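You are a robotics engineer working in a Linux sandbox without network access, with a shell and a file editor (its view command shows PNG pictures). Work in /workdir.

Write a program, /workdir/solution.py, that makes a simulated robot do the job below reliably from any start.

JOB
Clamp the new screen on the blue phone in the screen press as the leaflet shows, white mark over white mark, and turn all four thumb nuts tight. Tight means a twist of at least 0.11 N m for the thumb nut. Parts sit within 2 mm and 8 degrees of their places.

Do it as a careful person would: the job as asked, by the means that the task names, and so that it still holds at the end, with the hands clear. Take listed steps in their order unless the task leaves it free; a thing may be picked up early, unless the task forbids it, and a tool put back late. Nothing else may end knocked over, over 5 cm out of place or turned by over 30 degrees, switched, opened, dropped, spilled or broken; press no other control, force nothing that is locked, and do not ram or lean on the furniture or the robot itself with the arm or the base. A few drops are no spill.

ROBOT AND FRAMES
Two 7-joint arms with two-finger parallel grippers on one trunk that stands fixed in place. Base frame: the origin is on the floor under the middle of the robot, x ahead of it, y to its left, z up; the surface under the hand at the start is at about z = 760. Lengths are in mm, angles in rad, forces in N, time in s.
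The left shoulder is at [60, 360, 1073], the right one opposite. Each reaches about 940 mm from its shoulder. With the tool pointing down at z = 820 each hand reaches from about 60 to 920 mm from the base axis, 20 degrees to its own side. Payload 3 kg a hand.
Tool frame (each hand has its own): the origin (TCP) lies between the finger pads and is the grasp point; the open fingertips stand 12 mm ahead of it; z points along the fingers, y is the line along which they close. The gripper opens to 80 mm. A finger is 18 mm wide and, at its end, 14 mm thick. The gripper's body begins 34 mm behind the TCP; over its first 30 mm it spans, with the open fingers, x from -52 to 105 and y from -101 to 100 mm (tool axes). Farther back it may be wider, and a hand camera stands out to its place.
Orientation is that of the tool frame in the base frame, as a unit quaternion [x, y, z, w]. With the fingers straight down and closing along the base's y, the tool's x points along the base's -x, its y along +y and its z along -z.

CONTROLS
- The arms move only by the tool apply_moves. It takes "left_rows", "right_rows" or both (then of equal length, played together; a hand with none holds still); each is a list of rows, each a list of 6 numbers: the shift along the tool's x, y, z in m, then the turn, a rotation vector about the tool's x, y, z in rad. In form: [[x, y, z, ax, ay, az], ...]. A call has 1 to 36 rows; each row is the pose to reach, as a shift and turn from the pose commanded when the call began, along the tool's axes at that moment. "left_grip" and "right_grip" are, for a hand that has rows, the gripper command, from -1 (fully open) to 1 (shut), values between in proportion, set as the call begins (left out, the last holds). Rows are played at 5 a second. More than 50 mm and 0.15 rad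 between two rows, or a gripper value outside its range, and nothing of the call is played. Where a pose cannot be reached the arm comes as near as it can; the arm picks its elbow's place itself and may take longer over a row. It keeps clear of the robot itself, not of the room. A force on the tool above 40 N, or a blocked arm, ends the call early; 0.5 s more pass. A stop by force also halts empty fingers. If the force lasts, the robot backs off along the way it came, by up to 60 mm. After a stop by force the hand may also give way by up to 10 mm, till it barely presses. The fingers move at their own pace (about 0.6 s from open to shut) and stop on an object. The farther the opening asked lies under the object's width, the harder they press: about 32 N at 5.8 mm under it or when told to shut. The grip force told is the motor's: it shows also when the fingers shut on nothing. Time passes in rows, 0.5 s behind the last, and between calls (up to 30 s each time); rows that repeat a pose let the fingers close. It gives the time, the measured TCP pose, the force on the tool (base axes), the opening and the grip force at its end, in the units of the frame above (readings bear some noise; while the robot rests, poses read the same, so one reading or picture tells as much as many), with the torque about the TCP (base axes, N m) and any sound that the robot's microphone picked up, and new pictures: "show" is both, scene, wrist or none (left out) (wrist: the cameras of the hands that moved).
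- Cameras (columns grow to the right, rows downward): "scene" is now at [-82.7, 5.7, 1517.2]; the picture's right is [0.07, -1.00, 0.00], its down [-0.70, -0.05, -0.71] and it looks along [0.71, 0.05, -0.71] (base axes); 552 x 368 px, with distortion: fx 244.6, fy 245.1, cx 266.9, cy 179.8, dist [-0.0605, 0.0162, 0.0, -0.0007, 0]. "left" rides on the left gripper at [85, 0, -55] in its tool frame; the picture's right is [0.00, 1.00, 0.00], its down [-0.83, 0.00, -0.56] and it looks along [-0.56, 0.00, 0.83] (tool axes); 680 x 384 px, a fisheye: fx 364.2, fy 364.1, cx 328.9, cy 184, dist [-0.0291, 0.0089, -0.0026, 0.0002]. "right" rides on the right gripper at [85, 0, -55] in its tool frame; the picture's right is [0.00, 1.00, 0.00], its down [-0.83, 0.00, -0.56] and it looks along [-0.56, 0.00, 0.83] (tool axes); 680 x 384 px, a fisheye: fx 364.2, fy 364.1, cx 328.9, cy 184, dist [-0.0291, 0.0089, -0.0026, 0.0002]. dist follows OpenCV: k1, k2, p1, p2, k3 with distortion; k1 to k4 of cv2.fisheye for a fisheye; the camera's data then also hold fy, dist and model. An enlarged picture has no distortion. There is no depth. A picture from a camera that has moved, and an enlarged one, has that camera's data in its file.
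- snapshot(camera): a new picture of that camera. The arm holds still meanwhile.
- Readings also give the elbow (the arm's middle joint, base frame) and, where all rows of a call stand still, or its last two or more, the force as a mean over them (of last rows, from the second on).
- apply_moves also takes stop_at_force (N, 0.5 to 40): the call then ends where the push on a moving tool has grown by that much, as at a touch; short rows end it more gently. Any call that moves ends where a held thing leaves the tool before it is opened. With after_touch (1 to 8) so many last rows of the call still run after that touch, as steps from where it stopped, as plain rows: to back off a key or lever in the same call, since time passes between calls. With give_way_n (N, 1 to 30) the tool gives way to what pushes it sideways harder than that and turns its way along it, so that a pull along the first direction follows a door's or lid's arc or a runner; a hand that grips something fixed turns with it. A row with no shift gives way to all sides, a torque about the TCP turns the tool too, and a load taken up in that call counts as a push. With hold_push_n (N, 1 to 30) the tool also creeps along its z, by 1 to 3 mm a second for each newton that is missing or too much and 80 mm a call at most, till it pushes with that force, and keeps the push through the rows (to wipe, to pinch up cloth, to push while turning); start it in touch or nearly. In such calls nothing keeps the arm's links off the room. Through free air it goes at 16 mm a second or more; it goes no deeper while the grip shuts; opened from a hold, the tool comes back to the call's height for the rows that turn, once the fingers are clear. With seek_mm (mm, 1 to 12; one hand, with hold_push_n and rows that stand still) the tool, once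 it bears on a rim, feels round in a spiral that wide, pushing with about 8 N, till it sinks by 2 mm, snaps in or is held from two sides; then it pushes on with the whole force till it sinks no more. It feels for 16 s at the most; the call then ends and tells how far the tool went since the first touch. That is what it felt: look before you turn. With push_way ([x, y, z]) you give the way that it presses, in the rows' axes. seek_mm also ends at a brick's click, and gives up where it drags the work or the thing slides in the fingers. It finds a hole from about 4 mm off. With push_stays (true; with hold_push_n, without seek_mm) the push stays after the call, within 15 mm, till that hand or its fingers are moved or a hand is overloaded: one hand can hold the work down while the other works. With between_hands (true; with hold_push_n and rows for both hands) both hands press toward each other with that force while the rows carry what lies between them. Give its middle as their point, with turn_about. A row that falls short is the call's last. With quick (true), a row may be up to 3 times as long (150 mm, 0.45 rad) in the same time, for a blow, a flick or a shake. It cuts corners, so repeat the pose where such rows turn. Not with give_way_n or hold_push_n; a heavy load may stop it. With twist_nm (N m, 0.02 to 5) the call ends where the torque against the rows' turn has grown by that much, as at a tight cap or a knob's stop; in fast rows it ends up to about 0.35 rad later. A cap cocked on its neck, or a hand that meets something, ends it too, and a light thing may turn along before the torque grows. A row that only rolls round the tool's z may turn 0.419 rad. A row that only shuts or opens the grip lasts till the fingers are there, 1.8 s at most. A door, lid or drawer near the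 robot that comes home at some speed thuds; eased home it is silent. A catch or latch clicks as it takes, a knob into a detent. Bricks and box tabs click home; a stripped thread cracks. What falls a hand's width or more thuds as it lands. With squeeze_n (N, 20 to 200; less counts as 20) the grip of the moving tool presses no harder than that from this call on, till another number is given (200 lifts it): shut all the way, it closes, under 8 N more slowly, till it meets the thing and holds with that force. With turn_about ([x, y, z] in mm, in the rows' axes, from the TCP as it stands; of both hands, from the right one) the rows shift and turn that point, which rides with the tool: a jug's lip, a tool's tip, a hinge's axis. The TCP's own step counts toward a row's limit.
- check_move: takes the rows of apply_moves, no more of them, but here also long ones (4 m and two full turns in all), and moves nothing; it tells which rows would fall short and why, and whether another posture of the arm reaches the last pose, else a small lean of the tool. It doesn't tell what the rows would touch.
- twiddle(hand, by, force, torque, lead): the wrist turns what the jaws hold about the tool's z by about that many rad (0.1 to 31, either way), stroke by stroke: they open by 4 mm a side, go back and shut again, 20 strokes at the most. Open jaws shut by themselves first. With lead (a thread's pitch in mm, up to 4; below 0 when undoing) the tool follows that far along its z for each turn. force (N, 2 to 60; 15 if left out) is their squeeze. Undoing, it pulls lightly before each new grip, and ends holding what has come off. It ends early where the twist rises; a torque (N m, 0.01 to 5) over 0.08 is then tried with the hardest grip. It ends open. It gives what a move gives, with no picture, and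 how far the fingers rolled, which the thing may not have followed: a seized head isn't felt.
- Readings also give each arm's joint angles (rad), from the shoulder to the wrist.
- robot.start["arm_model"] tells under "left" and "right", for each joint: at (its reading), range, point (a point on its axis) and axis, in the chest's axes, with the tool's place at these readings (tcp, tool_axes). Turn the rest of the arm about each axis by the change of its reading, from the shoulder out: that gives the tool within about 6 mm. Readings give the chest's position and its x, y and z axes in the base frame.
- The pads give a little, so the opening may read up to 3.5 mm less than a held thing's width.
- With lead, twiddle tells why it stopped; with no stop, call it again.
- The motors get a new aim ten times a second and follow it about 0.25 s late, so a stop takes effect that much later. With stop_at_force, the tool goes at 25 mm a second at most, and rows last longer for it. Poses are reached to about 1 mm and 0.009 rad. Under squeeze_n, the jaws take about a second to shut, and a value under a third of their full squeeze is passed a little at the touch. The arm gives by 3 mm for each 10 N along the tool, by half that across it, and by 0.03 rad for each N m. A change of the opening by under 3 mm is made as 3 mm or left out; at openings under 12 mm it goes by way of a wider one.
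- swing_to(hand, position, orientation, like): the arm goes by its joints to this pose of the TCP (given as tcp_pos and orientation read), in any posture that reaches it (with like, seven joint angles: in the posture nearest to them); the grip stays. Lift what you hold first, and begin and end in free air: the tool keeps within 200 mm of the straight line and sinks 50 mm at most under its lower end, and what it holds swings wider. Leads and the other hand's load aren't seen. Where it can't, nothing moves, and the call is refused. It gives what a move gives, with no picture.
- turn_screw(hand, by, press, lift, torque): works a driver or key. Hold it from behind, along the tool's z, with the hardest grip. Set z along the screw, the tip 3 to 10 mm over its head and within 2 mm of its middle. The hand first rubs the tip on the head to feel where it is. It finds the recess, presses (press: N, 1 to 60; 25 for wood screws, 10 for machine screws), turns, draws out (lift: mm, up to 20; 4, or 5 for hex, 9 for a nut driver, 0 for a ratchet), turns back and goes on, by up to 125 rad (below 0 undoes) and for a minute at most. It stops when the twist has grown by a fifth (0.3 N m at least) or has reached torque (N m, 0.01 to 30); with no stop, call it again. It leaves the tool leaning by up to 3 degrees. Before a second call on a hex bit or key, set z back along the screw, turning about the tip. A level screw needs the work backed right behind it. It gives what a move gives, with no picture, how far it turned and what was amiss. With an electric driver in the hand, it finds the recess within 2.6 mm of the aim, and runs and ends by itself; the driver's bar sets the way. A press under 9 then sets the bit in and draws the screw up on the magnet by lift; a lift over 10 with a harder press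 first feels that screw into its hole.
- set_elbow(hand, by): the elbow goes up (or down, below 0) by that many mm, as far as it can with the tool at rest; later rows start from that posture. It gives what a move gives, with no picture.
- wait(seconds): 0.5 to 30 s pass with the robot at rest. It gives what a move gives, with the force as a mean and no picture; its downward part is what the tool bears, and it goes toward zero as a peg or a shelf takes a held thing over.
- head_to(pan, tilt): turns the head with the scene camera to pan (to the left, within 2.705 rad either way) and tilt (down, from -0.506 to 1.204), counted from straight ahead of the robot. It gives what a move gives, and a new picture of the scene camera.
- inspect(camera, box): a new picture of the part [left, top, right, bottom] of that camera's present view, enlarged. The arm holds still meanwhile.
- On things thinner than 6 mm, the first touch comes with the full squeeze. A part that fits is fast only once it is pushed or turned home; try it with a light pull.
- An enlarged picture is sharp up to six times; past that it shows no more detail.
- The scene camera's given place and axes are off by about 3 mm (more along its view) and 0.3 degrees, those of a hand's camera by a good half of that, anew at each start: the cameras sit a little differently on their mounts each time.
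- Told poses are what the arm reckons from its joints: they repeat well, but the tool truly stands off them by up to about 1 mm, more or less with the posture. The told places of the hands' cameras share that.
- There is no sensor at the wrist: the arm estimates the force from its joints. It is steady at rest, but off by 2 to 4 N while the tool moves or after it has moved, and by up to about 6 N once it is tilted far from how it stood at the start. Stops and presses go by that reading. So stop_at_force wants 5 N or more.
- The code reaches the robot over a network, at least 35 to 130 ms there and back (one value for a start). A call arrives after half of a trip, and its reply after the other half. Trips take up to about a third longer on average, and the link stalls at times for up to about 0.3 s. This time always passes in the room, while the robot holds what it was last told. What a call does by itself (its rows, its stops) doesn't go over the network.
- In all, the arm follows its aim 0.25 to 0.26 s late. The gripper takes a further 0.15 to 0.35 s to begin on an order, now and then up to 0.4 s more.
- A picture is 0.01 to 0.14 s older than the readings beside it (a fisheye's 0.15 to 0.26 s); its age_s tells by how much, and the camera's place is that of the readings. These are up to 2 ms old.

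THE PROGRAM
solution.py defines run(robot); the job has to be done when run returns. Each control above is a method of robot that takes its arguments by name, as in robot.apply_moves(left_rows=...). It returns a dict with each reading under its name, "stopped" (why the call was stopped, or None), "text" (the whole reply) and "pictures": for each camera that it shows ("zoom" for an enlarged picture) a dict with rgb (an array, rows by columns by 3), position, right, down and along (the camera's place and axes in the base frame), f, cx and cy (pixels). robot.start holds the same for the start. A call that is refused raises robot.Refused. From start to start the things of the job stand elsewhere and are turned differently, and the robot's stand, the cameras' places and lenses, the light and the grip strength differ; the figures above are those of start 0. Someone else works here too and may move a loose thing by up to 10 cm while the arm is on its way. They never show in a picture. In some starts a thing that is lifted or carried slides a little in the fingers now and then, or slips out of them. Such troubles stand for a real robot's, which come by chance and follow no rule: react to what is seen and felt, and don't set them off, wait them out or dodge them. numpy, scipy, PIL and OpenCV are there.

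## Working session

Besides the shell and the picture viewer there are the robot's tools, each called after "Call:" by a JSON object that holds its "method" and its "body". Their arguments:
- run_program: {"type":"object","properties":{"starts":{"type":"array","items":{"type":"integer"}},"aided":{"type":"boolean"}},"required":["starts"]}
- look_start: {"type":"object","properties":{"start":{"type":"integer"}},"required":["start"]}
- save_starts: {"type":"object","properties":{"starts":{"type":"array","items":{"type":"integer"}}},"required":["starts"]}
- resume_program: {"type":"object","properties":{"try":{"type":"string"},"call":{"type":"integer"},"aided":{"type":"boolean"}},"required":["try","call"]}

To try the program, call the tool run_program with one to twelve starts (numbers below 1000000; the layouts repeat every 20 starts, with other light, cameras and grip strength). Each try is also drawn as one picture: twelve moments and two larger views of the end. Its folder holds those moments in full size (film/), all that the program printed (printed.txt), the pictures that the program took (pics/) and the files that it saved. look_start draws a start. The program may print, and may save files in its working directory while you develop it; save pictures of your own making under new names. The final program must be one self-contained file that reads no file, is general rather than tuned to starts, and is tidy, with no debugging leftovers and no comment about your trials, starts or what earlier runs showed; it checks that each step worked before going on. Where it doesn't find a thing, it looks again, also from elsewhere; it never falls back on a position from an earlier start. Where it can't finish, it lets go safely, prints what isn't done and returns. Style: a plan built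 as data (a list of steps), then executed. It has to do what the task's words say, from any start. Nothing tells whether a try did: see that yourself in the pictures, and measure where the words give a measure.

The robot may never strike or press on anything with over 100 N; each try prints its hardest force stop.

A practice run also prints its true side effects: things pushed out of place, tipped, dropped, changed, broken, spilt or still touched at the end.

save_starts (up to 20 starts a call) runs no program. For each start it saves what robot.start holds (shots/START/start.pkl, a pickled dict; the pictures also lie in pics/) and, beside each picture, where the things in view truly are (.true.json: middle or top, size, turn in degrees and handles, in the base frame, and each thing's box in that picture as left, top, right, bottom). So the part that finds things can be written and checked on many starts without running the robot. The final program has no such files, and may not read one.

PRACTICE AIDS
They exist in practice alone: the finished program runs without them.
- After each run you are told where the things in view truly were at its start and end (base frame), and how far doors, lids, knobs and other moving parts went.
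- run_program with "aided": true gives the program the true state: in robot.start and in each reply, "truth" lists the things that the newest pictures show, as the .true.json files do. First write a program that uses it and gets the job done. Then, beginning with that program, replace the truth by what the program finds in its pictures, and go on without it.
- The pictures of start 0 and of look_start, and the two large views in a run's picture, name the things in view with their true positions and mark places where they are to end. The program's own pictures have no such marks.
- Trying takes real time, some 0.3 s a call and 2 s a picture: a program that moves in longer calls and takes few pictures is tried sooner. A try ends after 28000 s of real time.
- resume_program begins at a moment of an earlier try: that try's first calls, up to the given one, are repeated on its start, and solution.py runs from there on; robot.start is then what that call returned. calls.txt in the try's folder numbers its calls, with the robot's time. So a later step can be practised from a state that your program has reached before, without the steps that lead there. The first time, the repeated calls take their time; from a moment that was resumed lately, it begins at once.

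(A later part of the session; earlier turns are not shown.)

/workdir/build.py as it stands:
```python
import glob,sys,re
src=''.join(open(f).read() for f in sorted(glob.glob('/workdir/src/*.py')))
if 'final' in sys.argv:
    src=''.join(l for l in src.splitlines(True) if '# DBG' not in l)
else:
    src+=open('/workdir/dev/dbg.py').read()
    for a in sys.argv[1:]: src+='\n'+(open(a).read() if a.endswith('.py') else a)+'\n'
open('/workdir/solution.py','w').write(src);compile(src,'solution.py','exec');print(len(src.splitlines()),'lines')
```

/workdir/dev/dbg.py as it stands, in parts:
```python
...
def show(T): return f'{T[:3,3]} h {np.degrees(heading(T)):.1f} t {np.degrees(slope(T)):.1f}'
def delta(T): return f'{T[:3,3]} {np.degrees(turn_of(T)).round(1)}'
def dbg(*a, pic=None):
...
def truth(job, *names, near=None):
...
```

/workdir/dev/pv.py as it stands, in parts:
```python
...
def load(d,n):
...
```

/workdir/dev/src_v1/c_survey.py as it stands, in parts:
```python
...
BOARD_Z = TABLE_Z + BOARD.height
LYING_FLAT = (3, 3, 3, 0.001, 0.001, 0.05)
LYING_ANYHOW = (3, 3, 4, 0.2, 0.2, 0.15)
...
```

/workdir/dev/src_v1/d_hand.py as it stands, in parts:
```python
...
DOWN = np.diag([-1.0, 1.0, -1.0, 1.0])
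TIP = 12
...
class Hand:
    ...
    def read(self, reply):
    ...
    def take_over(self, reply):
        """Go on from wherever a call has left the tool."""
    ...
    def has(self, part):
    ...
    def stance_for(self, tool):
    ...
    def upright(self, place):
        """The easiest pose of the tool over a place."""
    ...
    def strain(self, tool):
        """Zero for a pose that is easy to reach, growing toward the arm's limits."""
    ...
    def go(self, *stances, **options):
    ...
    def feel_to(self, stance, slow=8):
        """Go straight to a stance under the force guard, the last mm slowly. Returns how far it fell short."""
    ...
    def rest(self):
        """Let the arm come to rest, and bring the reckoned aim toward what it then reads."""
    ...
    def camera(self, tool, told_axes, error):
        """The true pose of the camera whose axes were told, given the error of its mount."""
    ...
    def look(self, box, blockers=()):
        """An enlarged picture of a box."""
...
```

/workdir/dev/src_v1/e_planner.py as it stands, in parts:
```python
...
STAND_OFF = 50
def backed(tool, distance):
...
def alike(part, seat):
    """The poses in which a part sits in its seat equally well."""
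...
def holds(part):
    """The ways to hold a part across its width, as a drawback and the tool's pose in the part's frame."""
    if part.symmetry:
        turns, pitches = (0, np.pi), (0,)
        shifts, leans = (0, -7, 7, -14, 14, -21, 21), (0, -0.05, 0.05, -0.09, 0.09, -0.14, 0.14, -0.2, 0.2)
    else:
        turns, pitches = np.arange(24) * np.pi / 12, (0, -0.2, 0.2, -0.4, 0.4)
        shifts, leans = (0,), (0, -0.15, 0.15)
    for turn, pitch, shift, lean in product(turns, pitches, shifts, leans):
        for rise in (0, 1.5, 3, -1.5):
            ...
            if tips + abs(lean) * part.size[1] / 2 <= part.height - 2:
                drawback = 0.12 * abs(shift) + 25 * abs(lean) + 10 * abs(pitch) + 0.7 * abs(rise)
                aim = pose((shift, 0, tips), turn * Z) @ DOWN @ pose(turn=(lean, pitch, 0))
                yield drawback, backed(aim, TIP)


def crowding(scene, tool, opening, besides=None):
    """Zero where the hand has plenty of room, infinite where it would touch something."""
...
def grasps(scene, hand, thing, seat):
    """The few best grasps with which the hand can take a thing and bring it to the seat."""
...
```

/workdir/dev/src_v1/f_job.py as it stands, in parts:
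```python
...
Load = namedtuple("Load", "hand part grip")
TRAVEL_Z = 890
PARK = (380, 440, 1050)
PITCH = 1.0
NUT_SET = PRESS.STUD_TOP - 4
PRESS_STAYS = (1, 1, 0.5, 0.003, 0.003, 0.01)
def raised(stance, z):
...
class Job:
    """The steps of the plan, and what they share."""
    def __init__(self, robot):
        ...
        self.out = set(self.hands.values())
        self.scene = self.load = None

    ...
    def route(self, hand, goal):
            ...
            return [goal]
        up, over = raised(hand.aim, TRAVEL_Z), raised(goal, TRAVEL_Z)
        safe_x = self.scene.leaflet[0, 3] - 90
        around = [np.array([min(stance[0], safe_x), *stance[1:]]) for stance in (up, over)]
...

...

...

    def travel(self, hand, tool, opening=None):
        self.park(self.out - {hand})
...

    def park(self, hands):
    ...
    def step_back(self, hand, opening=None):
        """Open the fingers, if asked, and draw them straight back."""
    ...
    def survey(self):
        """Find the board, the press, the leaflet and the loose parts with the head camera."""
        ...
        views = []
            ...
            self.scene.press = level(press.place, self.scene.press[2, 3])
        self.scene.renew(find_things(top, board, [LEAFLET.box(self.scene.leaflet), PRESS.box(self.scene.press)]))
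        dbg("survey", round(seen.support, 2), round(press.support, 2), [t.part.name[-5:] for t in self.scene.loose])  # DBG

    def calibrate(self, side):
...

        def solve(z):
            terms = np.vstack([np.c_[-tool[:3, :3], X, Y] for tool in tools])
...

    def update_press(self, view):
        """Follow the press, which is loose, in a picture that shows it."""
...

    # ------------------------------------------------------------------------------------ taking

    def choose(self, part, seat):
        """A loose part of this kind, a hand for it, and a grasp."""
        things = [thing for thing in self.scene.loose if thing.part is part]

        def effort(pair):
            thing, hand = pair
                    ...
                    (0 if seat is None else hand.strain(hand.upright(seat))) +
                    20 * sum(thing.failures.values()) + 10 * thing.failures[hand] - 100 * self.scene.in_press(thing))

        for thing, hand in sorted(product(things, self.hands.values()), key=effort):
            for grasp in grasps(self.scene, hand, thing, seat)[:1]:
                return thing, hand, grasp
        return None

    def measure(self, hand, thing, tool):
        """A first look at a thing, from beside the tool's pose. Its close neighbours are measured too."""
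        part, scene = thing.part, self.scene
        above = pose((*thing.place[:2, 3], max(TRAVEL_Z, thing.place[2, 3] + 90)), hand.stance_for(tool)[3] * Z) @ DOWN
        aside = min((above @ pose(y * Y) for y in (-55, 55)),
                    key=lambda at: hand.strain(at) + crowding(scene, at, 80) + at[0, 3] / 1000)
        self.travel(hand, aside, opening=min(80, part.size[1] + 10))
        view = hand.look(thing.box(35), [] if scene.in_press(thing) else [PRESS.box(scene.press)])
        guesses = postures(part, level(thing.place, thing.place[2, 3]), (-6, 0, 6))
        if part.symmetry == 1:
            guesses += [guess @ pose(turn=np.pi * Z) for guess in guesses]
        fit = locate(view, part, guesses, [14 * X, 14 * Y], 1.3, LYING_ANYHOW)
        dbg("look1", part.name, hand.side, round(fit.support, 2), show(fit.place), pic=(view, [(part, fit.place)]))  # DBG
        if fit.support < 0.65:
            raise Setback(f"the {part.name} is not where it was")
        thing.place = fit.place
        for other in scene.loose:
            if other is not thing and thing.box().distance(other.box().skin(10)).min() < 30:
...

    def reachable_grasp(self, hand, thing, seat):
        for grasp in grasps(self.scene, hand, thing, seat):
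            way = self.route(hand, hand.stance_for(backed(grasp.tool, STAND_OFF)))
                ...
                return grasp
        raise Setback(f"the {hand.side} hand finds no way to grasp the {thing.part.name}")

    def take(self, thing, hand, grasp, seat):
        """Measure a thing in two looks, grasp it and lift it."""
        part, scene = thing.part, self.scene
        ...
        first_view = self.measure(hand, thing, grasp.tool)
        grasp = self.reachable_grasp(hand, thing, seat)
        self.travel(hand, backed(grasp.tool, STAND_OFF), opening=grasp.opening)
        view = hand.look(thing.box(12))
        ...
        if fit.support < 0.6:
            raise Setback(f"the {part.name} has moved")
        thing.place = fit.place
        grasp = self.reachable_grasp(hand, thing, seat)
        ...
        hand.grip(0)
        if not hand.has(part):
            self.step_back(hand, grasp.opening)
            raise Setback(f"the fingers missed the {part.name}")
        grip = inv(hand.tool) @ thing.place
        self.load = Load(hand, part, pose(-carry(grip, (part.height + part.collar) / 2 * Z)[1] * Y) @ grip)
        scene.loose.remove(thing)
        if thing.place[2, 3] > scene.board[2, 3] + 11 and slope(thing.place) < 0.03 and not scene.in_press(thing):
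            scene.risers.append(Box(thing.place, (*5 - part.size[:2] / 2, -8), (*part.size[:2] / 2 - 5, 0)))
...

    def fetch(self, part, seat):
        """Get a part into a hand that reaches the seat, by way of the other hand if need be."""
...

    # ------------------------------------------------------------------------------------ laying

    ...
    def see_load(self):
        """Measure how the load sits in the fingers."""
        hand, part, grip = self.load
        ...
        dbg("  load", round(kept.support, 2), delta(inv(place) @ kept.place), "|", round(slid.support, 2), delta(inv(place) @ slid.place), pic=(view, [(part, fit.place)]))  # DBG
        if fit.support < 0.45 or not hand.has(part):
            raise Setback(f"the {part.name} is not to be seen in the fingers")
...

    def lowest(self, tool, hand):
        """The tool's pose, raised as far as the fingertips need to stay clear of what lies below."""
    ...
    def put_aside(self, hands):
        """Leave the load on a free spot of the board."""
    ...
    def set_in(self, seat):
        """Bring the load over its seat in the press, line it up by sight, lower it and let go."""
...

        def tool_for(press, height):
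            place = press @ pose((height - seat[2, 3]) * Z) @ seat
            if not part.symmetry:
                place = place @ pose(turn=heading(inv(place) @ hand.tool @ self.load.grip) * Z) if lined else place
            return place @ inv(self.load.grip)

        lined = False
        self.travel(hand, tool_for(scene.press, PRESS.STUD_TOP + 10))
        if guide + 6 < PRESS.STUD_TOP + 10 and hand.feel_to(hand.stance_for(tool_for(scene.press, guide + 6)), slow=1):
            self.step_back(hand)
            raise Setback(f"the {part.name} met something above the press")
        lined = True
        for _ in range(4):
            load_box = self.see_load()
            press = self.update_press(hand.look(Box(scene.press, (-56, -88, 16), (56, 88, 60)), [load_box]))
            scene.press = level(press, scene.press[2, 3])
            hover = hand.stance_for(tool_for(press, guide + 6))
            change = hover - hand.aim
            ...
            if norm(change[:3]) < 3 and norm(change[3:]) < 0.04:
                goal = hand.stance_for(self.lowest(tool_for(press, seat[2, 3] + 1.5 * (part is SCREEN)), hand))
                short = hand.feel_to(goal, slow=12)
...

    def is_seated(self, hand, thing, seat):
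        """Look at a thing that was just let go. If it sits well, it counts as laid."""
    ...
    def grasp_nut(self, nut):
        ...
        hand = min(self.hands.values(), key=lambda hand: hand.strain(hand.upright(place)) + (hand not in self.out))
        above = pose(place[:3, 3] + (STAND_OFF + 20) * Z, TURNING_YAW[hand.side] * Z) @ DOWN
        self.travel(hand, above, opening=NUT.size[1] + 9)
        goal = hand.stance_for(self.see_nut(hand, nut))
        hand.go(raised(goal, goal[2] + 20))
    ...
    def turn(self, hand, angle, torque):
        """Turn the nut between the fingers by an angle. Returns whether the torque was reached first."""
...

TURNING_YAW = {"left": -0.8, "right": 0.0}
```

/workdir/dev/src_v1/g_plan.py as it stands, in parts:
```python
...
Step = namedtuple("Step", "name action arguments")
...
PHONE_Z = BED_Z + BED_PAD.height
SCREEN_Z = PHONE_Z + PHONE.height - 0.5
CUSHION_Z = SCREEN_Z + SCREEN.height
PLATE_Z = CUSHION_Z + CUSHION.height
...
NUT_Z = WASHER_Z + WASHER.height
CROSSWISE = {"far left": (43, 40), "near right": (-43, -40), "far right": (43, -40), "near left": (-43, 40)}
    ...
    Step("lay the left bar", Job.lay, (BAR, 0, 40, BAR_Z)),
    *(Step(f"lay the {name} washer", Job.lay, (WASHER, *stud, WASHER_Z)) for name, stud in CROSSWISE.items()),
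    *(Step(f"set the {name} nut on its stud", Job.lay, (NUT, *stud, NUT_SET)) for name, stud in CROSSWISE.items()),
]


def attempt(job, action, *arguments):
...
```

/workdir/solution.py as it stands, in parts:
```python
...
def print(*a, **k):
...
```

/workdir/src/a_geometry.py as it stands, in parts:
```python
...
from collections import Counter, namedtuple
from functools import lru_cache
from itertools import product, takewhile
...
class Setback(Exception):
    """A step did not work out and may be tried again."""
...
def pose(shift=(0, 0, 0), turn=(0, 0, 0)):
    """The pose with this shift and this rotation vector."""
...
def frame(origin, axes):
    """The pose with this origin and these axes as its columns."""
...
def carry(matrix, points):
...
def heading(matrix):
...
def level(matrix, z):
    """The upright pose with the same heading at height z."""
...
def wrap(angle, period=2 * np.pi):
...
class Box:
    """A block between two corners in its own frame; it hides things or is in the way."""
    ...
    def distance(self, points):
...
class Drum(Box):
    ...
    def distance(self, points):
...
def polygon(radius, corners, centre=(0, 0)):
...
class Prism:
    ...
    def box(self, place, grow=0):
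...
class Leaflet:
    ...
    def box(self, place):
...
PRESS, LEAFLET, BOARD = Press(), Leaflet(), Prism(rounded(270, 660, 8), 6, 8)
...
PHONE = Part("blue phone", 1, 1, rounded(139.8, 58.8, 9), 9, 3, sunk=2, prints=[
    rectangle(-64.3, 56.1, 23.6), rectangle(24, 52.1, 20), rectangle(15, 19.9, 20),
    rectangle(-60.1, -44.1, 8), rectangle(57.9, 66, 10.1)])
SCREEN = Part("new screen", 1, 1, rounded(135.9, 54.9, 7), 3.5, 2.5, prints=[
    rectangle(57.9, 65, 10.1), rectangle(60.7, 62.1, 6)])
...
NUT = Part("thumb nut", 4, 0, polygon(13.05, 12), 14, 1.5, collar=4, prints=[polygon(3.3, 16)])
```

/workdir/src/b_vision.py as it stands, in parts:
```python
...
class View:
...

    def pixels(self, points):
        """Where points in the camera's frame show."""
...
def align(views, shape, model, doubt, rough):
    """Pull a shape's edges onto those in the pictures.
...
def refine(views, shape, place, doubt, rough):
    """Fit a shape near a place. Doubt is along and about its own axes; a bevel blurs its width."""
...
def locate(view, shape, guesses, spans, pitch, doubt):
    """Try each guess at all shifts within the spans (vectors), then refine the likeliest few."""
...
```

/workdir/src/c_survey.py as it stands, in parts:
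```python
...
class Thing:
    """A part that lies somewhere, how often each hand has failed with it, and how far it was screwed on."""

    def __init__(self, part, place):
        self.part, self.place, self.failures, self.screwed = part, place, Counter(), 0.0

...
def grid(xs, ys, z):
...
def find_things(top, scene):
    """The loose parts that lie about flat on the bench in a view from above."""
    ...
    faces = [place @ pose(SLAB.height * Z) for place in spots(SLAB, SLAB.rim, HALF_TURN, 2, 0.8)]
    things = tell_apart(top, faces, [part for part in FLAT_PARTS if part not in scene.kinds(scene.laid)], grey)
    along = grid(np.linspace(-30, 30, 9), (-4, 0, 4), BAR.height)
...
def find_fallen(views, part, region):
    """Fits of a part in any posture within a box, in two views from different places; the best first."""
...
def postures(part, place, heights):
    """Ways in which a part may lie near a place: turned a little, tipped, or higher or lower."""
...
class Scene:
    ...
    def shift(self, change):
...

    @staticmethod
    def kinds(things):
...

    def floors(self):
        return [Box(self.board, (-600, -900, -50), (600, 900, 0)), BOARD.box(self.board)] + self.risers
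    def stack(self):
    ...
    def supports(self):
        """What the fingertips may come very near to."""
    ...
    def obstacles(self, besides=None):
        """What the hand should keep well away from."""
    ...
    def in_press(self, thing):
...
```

```bash
cd /workdir && cat > dev/ed.py <<'E'
def sub(f,a,b,n=1):
    s=open(f).read();assert s.count(a)>=1,(f,a);assert n==0 or s.count(a)==n,(f,a,s.count(a));open(f,'w').write(s.replace(a,b))
def between(f,a,b,new):
    s=open(f).read();i=s.index(a);j=s.index(b,i) if b else len(s);open(f,'w').write(s[:i]+new+s[j:])
A,B,C,D,E_,F,G=[f'/workdir/src/{n}.py' for n in'a_geometry b_vision c_survey d_hand e_planner f_job g_plan'.split()]
E
python3 - <<'E'
exec(open('dev/ed.py').read())
# planner
sub(E_,"shifts, leans = (0,), (0, -0.15, 0.15)","shifts, leans = (0, -3.5, 3.5), (0, -0.15, 0.15)")
sub(E_,"drawback = 0.12 * abs(shift) + 25","drawback = abs(shift) * (0.12 if part.symmetry else 1) + 25")
sub(E_,"aim = pose((shift, 0, tips), turn * Z) @ DOWN @ pose(turn=(lean, pitch, 0))","aim = pose(turn=turn * Z) @ pose((shift, 0, tips)) @ DOWN @ pose(turn=(lean, pitch, 0))")
sub(E_,"turns, pitches = (0, np.pi), (0,)","turns, pitches = (0, np.pi), (0, -0.3, 0.3)")
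open(E_,'a').write('''

def roomier(scene, thing):
    """A place close by where a thing has more room around it."""
    boxes = [box for box in scene.obstacles(thing) + scene.supports() if box.high[2] > thing.place[2, 3] + 3]
    waist = carry(thing.place, thing.part.rim[:, :3] - thing.part.height / 2 * Z)

    def merit(shift):
        return min(25, *(box.distance(waist + shift).min() for box in boxes)) - 0.1 * norm(shift)

    return pose(max(((*step, 0) for far in (8, 16, 24, 32) for step in polygon(far, 16)), key=merit)) @ thing.place


def misfit(part, place, seat):
    """How far a part lies from its seat: sideways, and at the most in height."""
    off = inv(seat) @ place
    twist = abs(wrap(heading(off), 2 * np.pi / part.symmetry)) if part.symmetry else 0
    sideways = np.abs(off[:2, 3]).max() if twist < 0.09 else np.inf
    return sideways, np.abs(carry(off, part.foot[:, :3])[:, 2] - part.collar).max()
''')

# job
sub(F,'''PITCH = 1.0
''','''SCAN_Z = 1010
PITCH = 1.0
TORQUE = 0.145
TURNING_YAW = {"left": -0.8, "right": 0.0}
''')
between(F,'\n\nTURNING_YAW = {"left": -0.8, "right": 0.0}\n',None,'') if False else None
s=open(F).read();s=s[:s.rindex('\n\nTURNING_YAW')];open(F,'w').write(s)
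sub(F,"self.scene = self.load = None","self.scene = self.load = self.missing = None")
sub(F,'''        up, over = raised(hand.aim, TRAVEL_Z), raised(goal, TRAVEL_Z)
''','''        up, over = (raised(stance, TRAVEL_Z + 70 * norm(stance[4:])) for stance in (hand.aim, goal))
''')
sub(F,'''    def travel(self, hand''','''    def handiest(self, place):
        return min(self.hands.values(), key=lambda hand: hand.strain(hand.upright(place)) + (hand not in self.out))

    def travel(self, hand''')
sub(F,"find_things(top, board, [LEAFLET.box(self.scene.leaflet), PRESS.box(self.scene.press)])","find_things(top, self.scene)")
between(F,"        def solve(z):","    def update_press(",'''        seen_z = np.mean([place[2, 3] for place in places])
        z = seen_z if first and abs(seen_z - scene.press[2, 3]) > 5 else scene.press[2, 3]
        terms = np.vstack([np.c_[-tool[:3, :3], X, Y] for tool in tools])
        rough = np.linalg.lstsq(terms, np.concatenate([place[:3, 3] - z * Z for place in places]), rcond=None)[0]

        def unpack(x):
            press = pose((*rough[3:], z), heading(places[0]) * Z) @ pose((*x[6:8], 0), x[8:])
            return x[:6] + (*rough[:3], 0, 0, 0), press

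        def model(x):
            error, press = unpack(x)
            return press, [hand.camera(tool, view.camera[:3, :3], error) for tool, view in zip(tools, views)]

        x, support = align(views, PRESS, model, (3, 3, 3, 0.005, 0.005, 0.005, 3, 3, 0.002, 0.002, 0.02), 1.5)
        if support < 0.55:
            raise Setback(f"the {side} camera's views of the press do not agree")
        hand.camera_error, press = unpack(x)
        dbg("calibrate", side, round(support, 2), hand.camera_error[:3], hand.camera_error[3:] * 1000, show(press))  # DBG
        if first:
            scene.shift(pose((press - scene.press)[:3, 3]))
        scene.press, hand.calibrated = level(press, z), True

''')
between(F,"    def update_press(","    # ------------------------------------------------------------------------------------ taking",'''    def press_in(self, view, *blockers):
        """The place of the press, which is loose, in a picture that shows it."""
        view = view.behind(*self.scene.stack(), *blockers)
        fit = locate(view, PRESS, [self.scene.press], [4 * X, 4 * Y], 1, PRESS_STAYS)
        if fit.support < 0.55:
            guesses = [self.scene.press @ pose(turn=angle * Z) for angle in np.linspace(-0.15, 0.15, 15)]
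            fit = locate(view, PRESS, guesses, [20 * X, 20 * Y], 1.3, PRESS_STAYS)
        dbg("  press", round(fit.support, 2), show(fit.place), pic=(view, [(PRESS, fit.place)]))  # DBG
        if fit.support < 0.45:
            raise Setback("the press is not where it was")
        return fit.place

    def follow_press(self, hand, *blockers):
        """Take a picture of the press and note where it is now. Returns the picture and the fitted place."""
        view = hand.look(Box(self.scene.press, (-56, -88, PRESS.DECK), (56, 88, PRESS.STUD_TOP)))
        press = self.press_in(view, *blockers)
        self.scene.press = level(press, self.scene.press[2, 3])
        return view, press

    def looks_aside(self, hand, thing, tool):
        """Pictures of a thing from either side of the tool's pose, the easier side first."""
        scene = self.scene
        above = pose((*thing.place[:2, 3], max(TRAVEL_Z, thing.place[2, 3] + 90)), hand.stance_for(tool)[3] * Z) @ DOWN

        def effort(at):
            return hand.strain(at) + crowding(scene, at, 80) + at[0, 3] / 1000

        sides = sorted((above @ pose(y * Y) for y in (-55, 55)), key=effort)
        for aside in sides[:1 + int(effort(sides[1]) < np.inf)]:
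            self.travel(hand, aside, opening=min(80, thing.part.size[1] + 10))
            yield hand.look(thing.box(35), [] if scene.in_press(thing) else [PRESS.box(scene.press)])

    def scan(self, part, point):
        """Look around a point with a hand camera for more parts of a kind. Returns whether any were found."""
        scene = self.scene
        above = pose((max(point[0] - 55, 360), point[1], SCAN_Z))
        region = Box(pose((*point[:2], BOARD_Z)), (-120, -140, 0), (180, 140, 40))
        hand, views = self.handiest(above), []
        for y in (-50, 50):
            self.travel(hand, above @ pose(y * Y) @ DOWN, opening=80)
            views.append(hand.look(region, [LEAFLET.box(scene.leaflet)]))
        listed = len(scene.loose)
        for fit in find_fallen(views, part, region):
            dbg("scan", part.name, round(fit.support, 2), show(fit.place), scene.is_new(views, part, fit), pic=fit.support > 0.5 and (views[1], [(part, fit.place)]))  # DBG
            if scene.is_new(views, part, fit):
                scene.loose.append(Thing(part, fit.place))
        return len(scene.loose) > listed

    def seek(self, part):
        """Look for a part of which none is listed: from the head, then with a hand all along the bench."""
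        self.survey()
        points = [self.scene.press[:3, 3], *carry(self.scene.board, grid([-30], (-110, 110, -330, 330), 0))]
        if not self.scene.spare(part) and not any(self.scan(part, point) for point in points):
            raise Setback(f"no {part.name} is to be found")

''')
sub(F,"        things = [thing for thing in self.scene.loose if thing.part is part]\n\n","\n")
sub(F,"product(things, self.hands.values())","product(self.scene.spare(part), self.hands.values())")
between(F,"    def measure(","        thing.place = fit.place\n        for other",'''    def measure(self, hand, thing, tool):
        """A first look at a thing, from beside the tool's pose. Its close neighbours are measured too."""
        part, scene = thing.part, self.scene
        guesses = postures(part, level(thing.place, thing.place[2, 3]), (-6, 0, 6)) + [thing.place]
        if part.symmetry == 1:
            guesses += [guess @ pose(turn=np.pi * Z) for guess in guesses]
        for view in self.looks_aside(hand, thing, tool):
            fit = locate(view, part, guesses, [14 * X, 14 * Y], 1.3, LYING_ANYHOW)
            dbg("look1", part.name, hand.side, round(fit.support, 2), show(fit.place), pic=(view, [(part, fit.place)]))  # DBG
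            if fit.support > 0.65:
                break
        else:
            self.miss(thing)
''')
sub(F,'''    def reachable_grasp(self, hand, thing, seat):
''','''    def miss(self, thing):
        self.scene.loose.remove(thing)
        self.missing = thing
        raise Setback(f"the {thing.part.name} is not where it was")

    def reachable_grasp(self, hand, thing, seat):
''')
sub(F,'''        raise Setback(f"the {hand.side} hand finds no way to grasp the {thing.part.name}")
''','''        return None
''')
sub(F,'"""Measure a thing in two looks, grasp it and lift it."""','"""Measure a thing in two looks, grasp it and lift it, unless the looks leave no way to grasp it."""')
sub(F,'''        grasp = self.reachable_grasp(hand, thing, seat)
''','''        if not (grasp := self.reachable_grasp(hand, thing, seat)):
            return
''',2)
sub(F,'''            raise Setback(f"the {part.name} has moved")
''','''            self.miss(thing)
''')
between(F,"    def fetch(","    # ------------------------------------------------------------------------------------ laying",'''    def drag(self, hand, thing, place):
        """Slide a thing to a place close by, with the fingertips pressing lightly on its top."""
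        top = hand.upright(thing.place @ pose((thing.part.height - thing.part.sunk) * Z))

        def effort(tool):
            return hand.strain(tool) + crowding(self.scene, tool, 4, thing)

        tool = min((top @ pose(turn=angle * Z) for angle in (0, 0.5, -0.5, 1, -1, 1.5)), key=effort)
        if effort(tool) == np.inf:
            raise Setback(f"the fingers find no room at the {thing.part.name}")
        self.travel(hand, backed(tool, 25), opening=4)
        hand.grip(4)
        hand.feel_to(hand.stance_for(backed(tool, 2)))
        pressing = backed(tool, -2.5)
        hand.go(hand.stance_for(pressing), step=1)
        hand.go(hand.stance_for(pose((*(place - thing.place)[:2, 3], 0)) @ pressing), step=2)
        hand.rest()
        dbg("dragged", (place - thing.place)[:2, 3], hand.force)  # DBG
        thing.place = place
        self.step_back(hand)

    def make_room(self, part):
        """Drag a part that is too hemmed in to be grasped a little way into the open."""
        thing = min(self.scene.spare(part), key=lambda thing: thing.failures.total())
        hand = self.handiest(thing.place)
        thing.failures[hand] += 1
        self.measure(hand, thing, hand.upright(thing.place))
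        if not grasps(self.scene, hand, thing, None):
            self.drag(hand, thing, roomier(self.scene, thing))

    def fetch(self, part, seat):
        """Get a part into a hand that reaches the seat, by way of the other hand if need be."""
        for _ in range(6):
            if self.load:
                return
            if not self.scene.spare(part):
                self.seek(part)
            elif choice := self.choose(part, seat):
                self.take(*choice, seat)
            elif choice := self.choose(part, None):
                self.take(*choice, None)
                if self.load:
                    self.put_aside(self.hands.values())
            else:
                self.make_room(part)
        raise Setback(f"no {part.name} can be grasped")

''')
sub(F,"20 * sum(thing.failures.values())","20 * thing.failures.total()")
sub(F,'"""Measure how the load sits in the fingers."""','"""Measure how the load sits in the fingers. Returns whether it was seen."""')
between(F,"        if fit.support < 0.45 or not hand.has(part):","    def lowest(",'''        if not hand.has(part):
            raise Setback(f"the {part.name} has slipped out of the fingers")
        if fit.support > 0.45:
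            self.load = Load(hand, part, inv(hand.tool) @ fit.place)
        return fit.support > 0.45

''')
between(F,"        def tool_for(press, height):","            hover = hand.stance_for",'''        def tool_for(press, height):
            place = press @ pose((height - seat[2, 3]) * Z) @ seat
            return place @ inv(self.load.grip)

        self.travel(hand, tool_for(scene.press, PRESS.STUD_TOP + 10))
        if guide < PRESS.STUD_TOP and hand.feel_to(hand.stance_for(tool_for(scene.press, guide + 6)), slow=1):
            self.step_back(hand)
            raise Setback(f"the {part.name} met something above the press")
        for _ in range(5):
            if not self.see_load():
                break
            held = hand.tool @ self.load.grip
            _, press = self.follow_press(hand, part.box(held))
            if not part.symmetry:
                seat = seat @ pose(turn=heading(inv(press @ seat) @ held) * Z)
''')
between(F,"    def is_seated(",None,'''    def check(self, hand, thing, seat):
        """Measure a thing that was just let go, from a second place too if it seems amiss."""
        part, scene = thing.part, self.scene
        views = [hand.look(part.box(scene.press @ seat, 22))]
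        near = min(alike(part, scene.press @ seat), key=lambda place: abs(heading(inv(place) @ thing.place)))
        guess = near if part.symmetry else level(thing.place, near[2, 3])
        fit = locate(views[0], part, [guess], [2 * X, 2 * Y], 0.7, (1.5, 1.5, 1, 0.02, 0.015, 0.1))
        if part in (PHONE, SCREEN):
            scene.press = level(self.press_in(views[0], part.box(fit.place)), scene.press[2, 3])
        sideways, height = misfit(part, fit.place, scene.press @ seat)
        dbg("check", round(fit.support, 2), delta(inv(scene.press @ seat) @ fit.place), round(height, 2), pic=(views[0], [(part, fit.place)]))  # DBG
        dbg("      ", truth(self, part.name.split()[-1], near=scene.press))  # DBG
        if fit.support < 0.55 or sideways > 1.5 or height > 3:
            views.append(next(self.looks_aside(hand, thing, hand.tool)))
            fit = refine(views, part, fit.place, LYING_ANYHOW, 2)
            dbg("check2", round(fit.support, 2), delta(inv(scene.press @ seat) @ fit.place), pic=(views[1], [(part, fit.place)]))  # DBG
        if fit.support < 0.5:
            self.miss(thing)
        thing.place = fit.place

    def lay(self, part, x, y, z, angle=0.0):
        """Put a part into the press at this place in the press's frame. Only the screen has no guides."""
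        scene = self.scene
        seat = level(scene.laid[-1].place, z) if part is SCREEN else pose((x, y, z), angle * Z)
        for _ in range(5):
            place = scene.press @ seat
            thing = next((thing for thing in scene.spare(part) if max(misfit(part, thing.place, place)) < 3.5), None)
            if thing is None:
                self.fetch(part, place)
                self.check(self.load.hand, self.set_in(seat), seat)
            elif part is SCREEN and misfit(part, thing.place, place)[0] > 1.6:
                hand = self.handiest(place)
                self.drag(hand, thing, place)
                self.check(hand, thing, seat)
            else:
                scene.loose.remove(thing)
                scene.laid.append(Thing(part, level(inv(scene.press) @ thing.place, z)))
                return
        raise Setback(f"the {part.name} does not sit well")

    # ------------------------------------------------------------------------------------ screwing

    def nut_on(self, stud):
        return min((thing for thing in self.scene.laid if thing.part is NUT),
                   key=lambda thing: norm(thing.place[:2, 3] - stud))

    def reach_nut(self, stud):
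        """Measure how high the nut stands on a stud, and bring the open fingers around it."""
        scene, nut = self.scene, self.nut_on(stud)
        hand = self.handiest(scene.press @ nut.place)
        yaw = pose(turn=TURNING_YAW[hand.side] * Z)[:3, :3]
        above = frame(carry(scene.press @ nut.place, (STAND_OFF + 20) * Z), yaw) @ DOWN
        self.travel(hand, above, opening=NUT.size[1] + 9)
        view, press = self.follow_press(hand)
        guesses = [press @ pose((*stud, nut.place[2, 3]), k * np.pi / 18 * Z) for k in range(3)]
        fit = locate(view, NUT, guesses, [6 * Z], 0.7, (0.4, 0.4, 2, 0.02, 0.02, 0.2))
        dbg("nut", stud, round(fit.support, 2), delta(inv(press) @ fit.place), round(nut.screwed / 2 / np.pi, 2), pic=(view, [(NUT, fit.place)]))  # DBG
        if fit.support < 0.55:
            raise Setback("a thumb nut is not to be seen on its stud")
        nut.place = pose((*stud, (inv(press) @ fit.place)[2, 3]))
        goal = hand.stance_for(frame(carry(press @ nut.place, (NUT.collar + 3 + TIP) * Z), yaw) @ DOWN)
        hand.go(raised(goal, goal[2] + 20))
        if hand.feel_to(goal) > 1.5:
            self.step_back(hand)
            raise Setback("the fingers met something at a thumb nut")
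        hand.grip(NUT.size[1] + 9, squeeze=200)
        return hand

    def run_down(self, stud, turns):
        """Turn the nut on a stud till it has made so many turns in all. Returns whether it got tight first."""
        nut = self.nut_on(stud)
        hand, stopped = self.reach_nut(stud), None
        while not stopped and (angle := 2 * np.pi * (turns - nut.turns)) > 0.5:
            reply = self.robot.twiddle(hand=hand.side, by=angle, force=15, torque=TORQUE, lead=PITCH)
            hand.take_over(reply)
            dbg("twiddle", round(angle, 1), reply["fingers rolled"], reply["strokes"], reply["stopped"], hand.stance, reply["clock"])  # DBG
            stopped = reply["stopped"]
            nut.turns += max(float(reply["fingers rolled"]), 0.1) / (2 * np.pi)
        self.step_back(hand)
        if stopped and "torque" not in stopped:
            raise Setback(f"a thumb nut could not be turned: {stopped}")
        return bool(stopped)

    def stands_tight(self, stud):
        """Give a nut up to one more turn. Returns whether it took the torque almost at once."""
        nut = self.nut_on(stud)
        before = nut.turns
        return self.run_down(stud, before + 1) and nut.turns - before < 0.2

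    def tighten(self, studs, washer_top):
        """Go round the nuts, till none gives any more; each must then stand on its washer."""
        if not any(all([self.stands_tight(stud) for stud in studs]) for _ in range(8)):
            raise Setback("the thumb nuts do not get tight")
        if any(self.nut_on(stud).place[2, 3] > washer_top + 2.5 for stud in studs):
            raise Setback("a thumb nut has jammed above its washer")

    # ------------------------------------------------------------------------------------ mishaps

    def recover(self):
        """Take stock after a setback: look for what has gone missing, or else survey the bench anew."""
        if self.load:
            hand, part, grip = self.load
            hand.grip(0)
            if not hand.has(part):
                self.load, self.missing = None, Thing(part, hand.tool @ grip)
        missing, self.missing = self.missing, None
        if not (missing and self.scan(missing.part, missing.place[:3, 3])):
            self.survey()

    def finish(self):
        """Put down whatever is held and draw both hands back."""
        if self.load and self.load.hand.has(self.load.part):
            self.put_aside([self.load.hand])
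        self.park(self.out)
''')
sub(F,"round(nut.screwed / 2 / np.pi, 2)","round(nut.turns, 2)")
sub(C,"how far it was screwed on","the turns that it was given")
sub(C,"self.screwed","self.turns")
between(C,"    @staticmethod","    def floors(",'''    def spare(self, part):
        return [thing for thing in self.loose if thing.part is part]

    def lacks(self, part):
        """Whether some part of this kind is neither laid nor known to lie about."""
        return sum(thing.part is part for thing in self.loose + self.laid) < part.count

    def is_new(self, views, part, fit):
        """Whether a fit shows a part that is lacking, rather than a known thing that looks like it."""

        def close(place):
            return norm((place - fit.place)[:2, 3]) < 12

        if fit.support < 0.6 or not self.lacks(part) or any(close(thing.place) for thing in self.loose):
            return False
        under = [thing for thing in self.laid if close(self.press @ thing.place)][-1:]
        return all(thing.part is not part and
                   refine(views, thing.part, self.press @ thing.place, LYING_FLAT, 1).support < fit.support + 0.1
                   for thing in under)

''')
sub(C,"[part for part in FLAT_PARTS if part not in scene.kinds(scene.laid)]","[part for part in FLAT_PARTS if all(laid.part is not part for laid in scene.laid)]")
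sub(B,'''    def pixels(self''','''    def behind(self, *boxes):
        """The same view with more boxes known to hide things."""
        view = copy(self)
        view.blockers = self.blockers + list(boxes)
        return view

    def pixels(self''')
sub(A,"from functools","from copy import copy\nfrom functools")
sub(G,'''for name, stud in CROSSWISE.items()),
]''','''for name, stud in CROSSWISE.items()),
    *(Step(f"run the {name} nut down to {turns} turns", Job.run_down, (stud, turns))
      for turns in (3, 4.5) for name, stud in CROSSWISE.items()),
    Step("tighten the nuts crosswise", Job.tighten, (list(CROSSWISE.values()), NUT_Z)),
]''')
sub(G,"SCREEN_Z = PHONE_Z + PHONE.height - 0.5\nCUSHION_Z = SCREEN_Z + SCREEN.height","SCREEN_Z = PHONE_Z + PHONE.height\nCUSHION_Z = SCREEN_Z + SCREEN.height - 0.5")
sub(F,"1.5 * (part is SCREEN)","(part is SCREEN)")
E
python3 --version; python3 build.py; sed -n '/def set_in/,/def check/p' src/f_job.py
```

```text
Python 3.13.15
1554 lines
    def set_in(self, seat):
        """Bring the load over its seat in the press, line it up by sight, lower it and let go."""
        hand, part, scene = self.load.hand, self.load.part, self.scene
        seat = inv(scene.press) @ self.best_pose(scene.press @ seat)
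        guide = PRESS.STUD_TOP + 4 if part in (BAR, WASHER, NUT) else PRESS.PIN_TOP

        def tool_for(press, height):
            place = press @ pose((height - seat[2, 3]) * Z) @ seat
            return place @ inv(self.load.grip)

        self.travel(hand, tool_for(scene.press, PRESS.STUD_TOP + 10))
        if guide < PRESS.STUD_TOP and hand.feel_to(hand.stance_for(tool_for(scene.press, guide + 6)), slow=1):
            self.step_back(hand)
            raise Setback(f"the {part.name} met something above the press")
        for _ in range(5):
            if not self.see_load():
                break
            held = hand.tool @ self.load.grip
            _, press = self.follow_press(hand, part.box(held))
            if not part.symmetry:
                seat = seat @ pose(turn=heading(inv(press @ seat) @ held) * Z)
            hover = hand.stance_for(tool_for(press, guide + 6))
            change = hover - hand.aim
            hand.go(hover, step=10)
            dbg("  hover", change[:3], change[3:] * 1000)  # DBG
            if norm(change[:3]) < 3 and norm(change[3:]) < 0.04:
                goal = hand.stance_for(self.lowest(tool_for(press, seat[2, 3] + (part is SCREEN)), hand))
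                short = hand.feel_to(goal, slow=12)
                dbg("  down", round(short, 1), (hand.stance - goal)[:3], hand.force)  # DBG
                if part is SCREEN and not short:
                    hand.settle(goal)
                    dbg("  settled", (hand.stance - goal)[:4], hand.force)  # DBG
                if short < 2.5:
                    return self.let_go()
                hand.go(hover)
        self.put_aside([hand])
        raise Setback(f"the {part.name} does not go into its seat")

    def check(self, hand, thing, seat):
```

```bash
cd /workdir && python3 - <<'E'
exec(open('dev/ed.py').read())
sub(F,'''            if self.load:
                return
            if not self.scene.spare(part):''','''            if self.load:
                break
            if not self.scene.spare(part):''')
sub(F,'''        raise Setback(f"no {part.name} can be grasped")''','''        if not self.load:
            raise Setback(f"no {part.name} can be grasped")''')
between(C,"        under = [thing for thing in self.laid","    def floors(",'''        alike = [thing for thing in self.laid if abs(thing.part.size[0] - part.size[0]) < 15]
        under = [thing for thing in alike if close(self.press @ thing.place)][-1:]
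        return all(thing.part is not part and
                   refine(views, thing.part, self.press @ thing.place, LYING_FLAT, 1).support < fit.support - 0.05
                   for thing in under)

'''.replace("alike","similar"))
sub(F,'''                scene.loose.remove(thing)
                scene.laid.append(Thing(part, level(inv(scene.press) @ thing.place, z)))
''','''                play = np.clip((thing.place - place)[:2, 3], -PLAY, PLAY)
                scene.loose.remove(thing)
                scene.laid.append(Thing(part, inv(scene.press) @ pose((*play, 0)) @ place))
''')
sub(F,"PITCH = 1.0\n","PLAY = 0.6\nPITCH = 1.0\n")
E
cat > dev/lint.py <<'E'
import ast,builtins,sys,re
src=open('/workdir/solution.py').read();t=ast.parse(src)
bound=set(dir(builtins));used=set();attrs=set();defs=[]
for n in ast.walk(t):
    if isinstance(n,ast.Name): (used if isinstance(n.ctx,ast.Load) else bound).add(n.id)
    elif isinstance(n,(ast.FunctionDef,ast.ClassDef)): bound.add(n.name);defs.append(n.name)
    elif isinstance(n,ast.arg): bound.add(n.arg)
    elif isinstance(n,ast.alias): bound.add(n.asname or n.name);defs.append(n.asname or n.name)
    elif isinstance(n,ast.ExceptHandler) and n.name: bound.add(n.name)
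    elif isinstance(n,ast.Attribute): attrs.add(n.attr)
print('undefined',used-bound)
top=[x.id for n in t.body if isinstance(n,ast.Assign) for g in n.targets for x in ast.walk(g) if isinstance(x,ast.Name)]
print('unused',[d for d in defs+top if d not in used and d not in attrs and not d.startswith('__')])
stored={n.attr for n in ast.walk(t) if isinstance(n,ast.Attribute) and isinstance(n.ctx,ast.Store)}
print('self attrs',{m for m in re.findall(r'\b(?:self|hand|scene|thing|part|view)\.(\w+)',src) if m not in stored and m not in bound})
print('long',[i+1 for i,l in enumerate(src.splitlines()) if len(l)>120])
E
python3 build.py final && python3 dev/lint.py; python3 build.py
```

```text
1466 lines
undefined set()
unused ['run']
self attrs set()
long [421, 498, 838, 1236]
1558 lines
```

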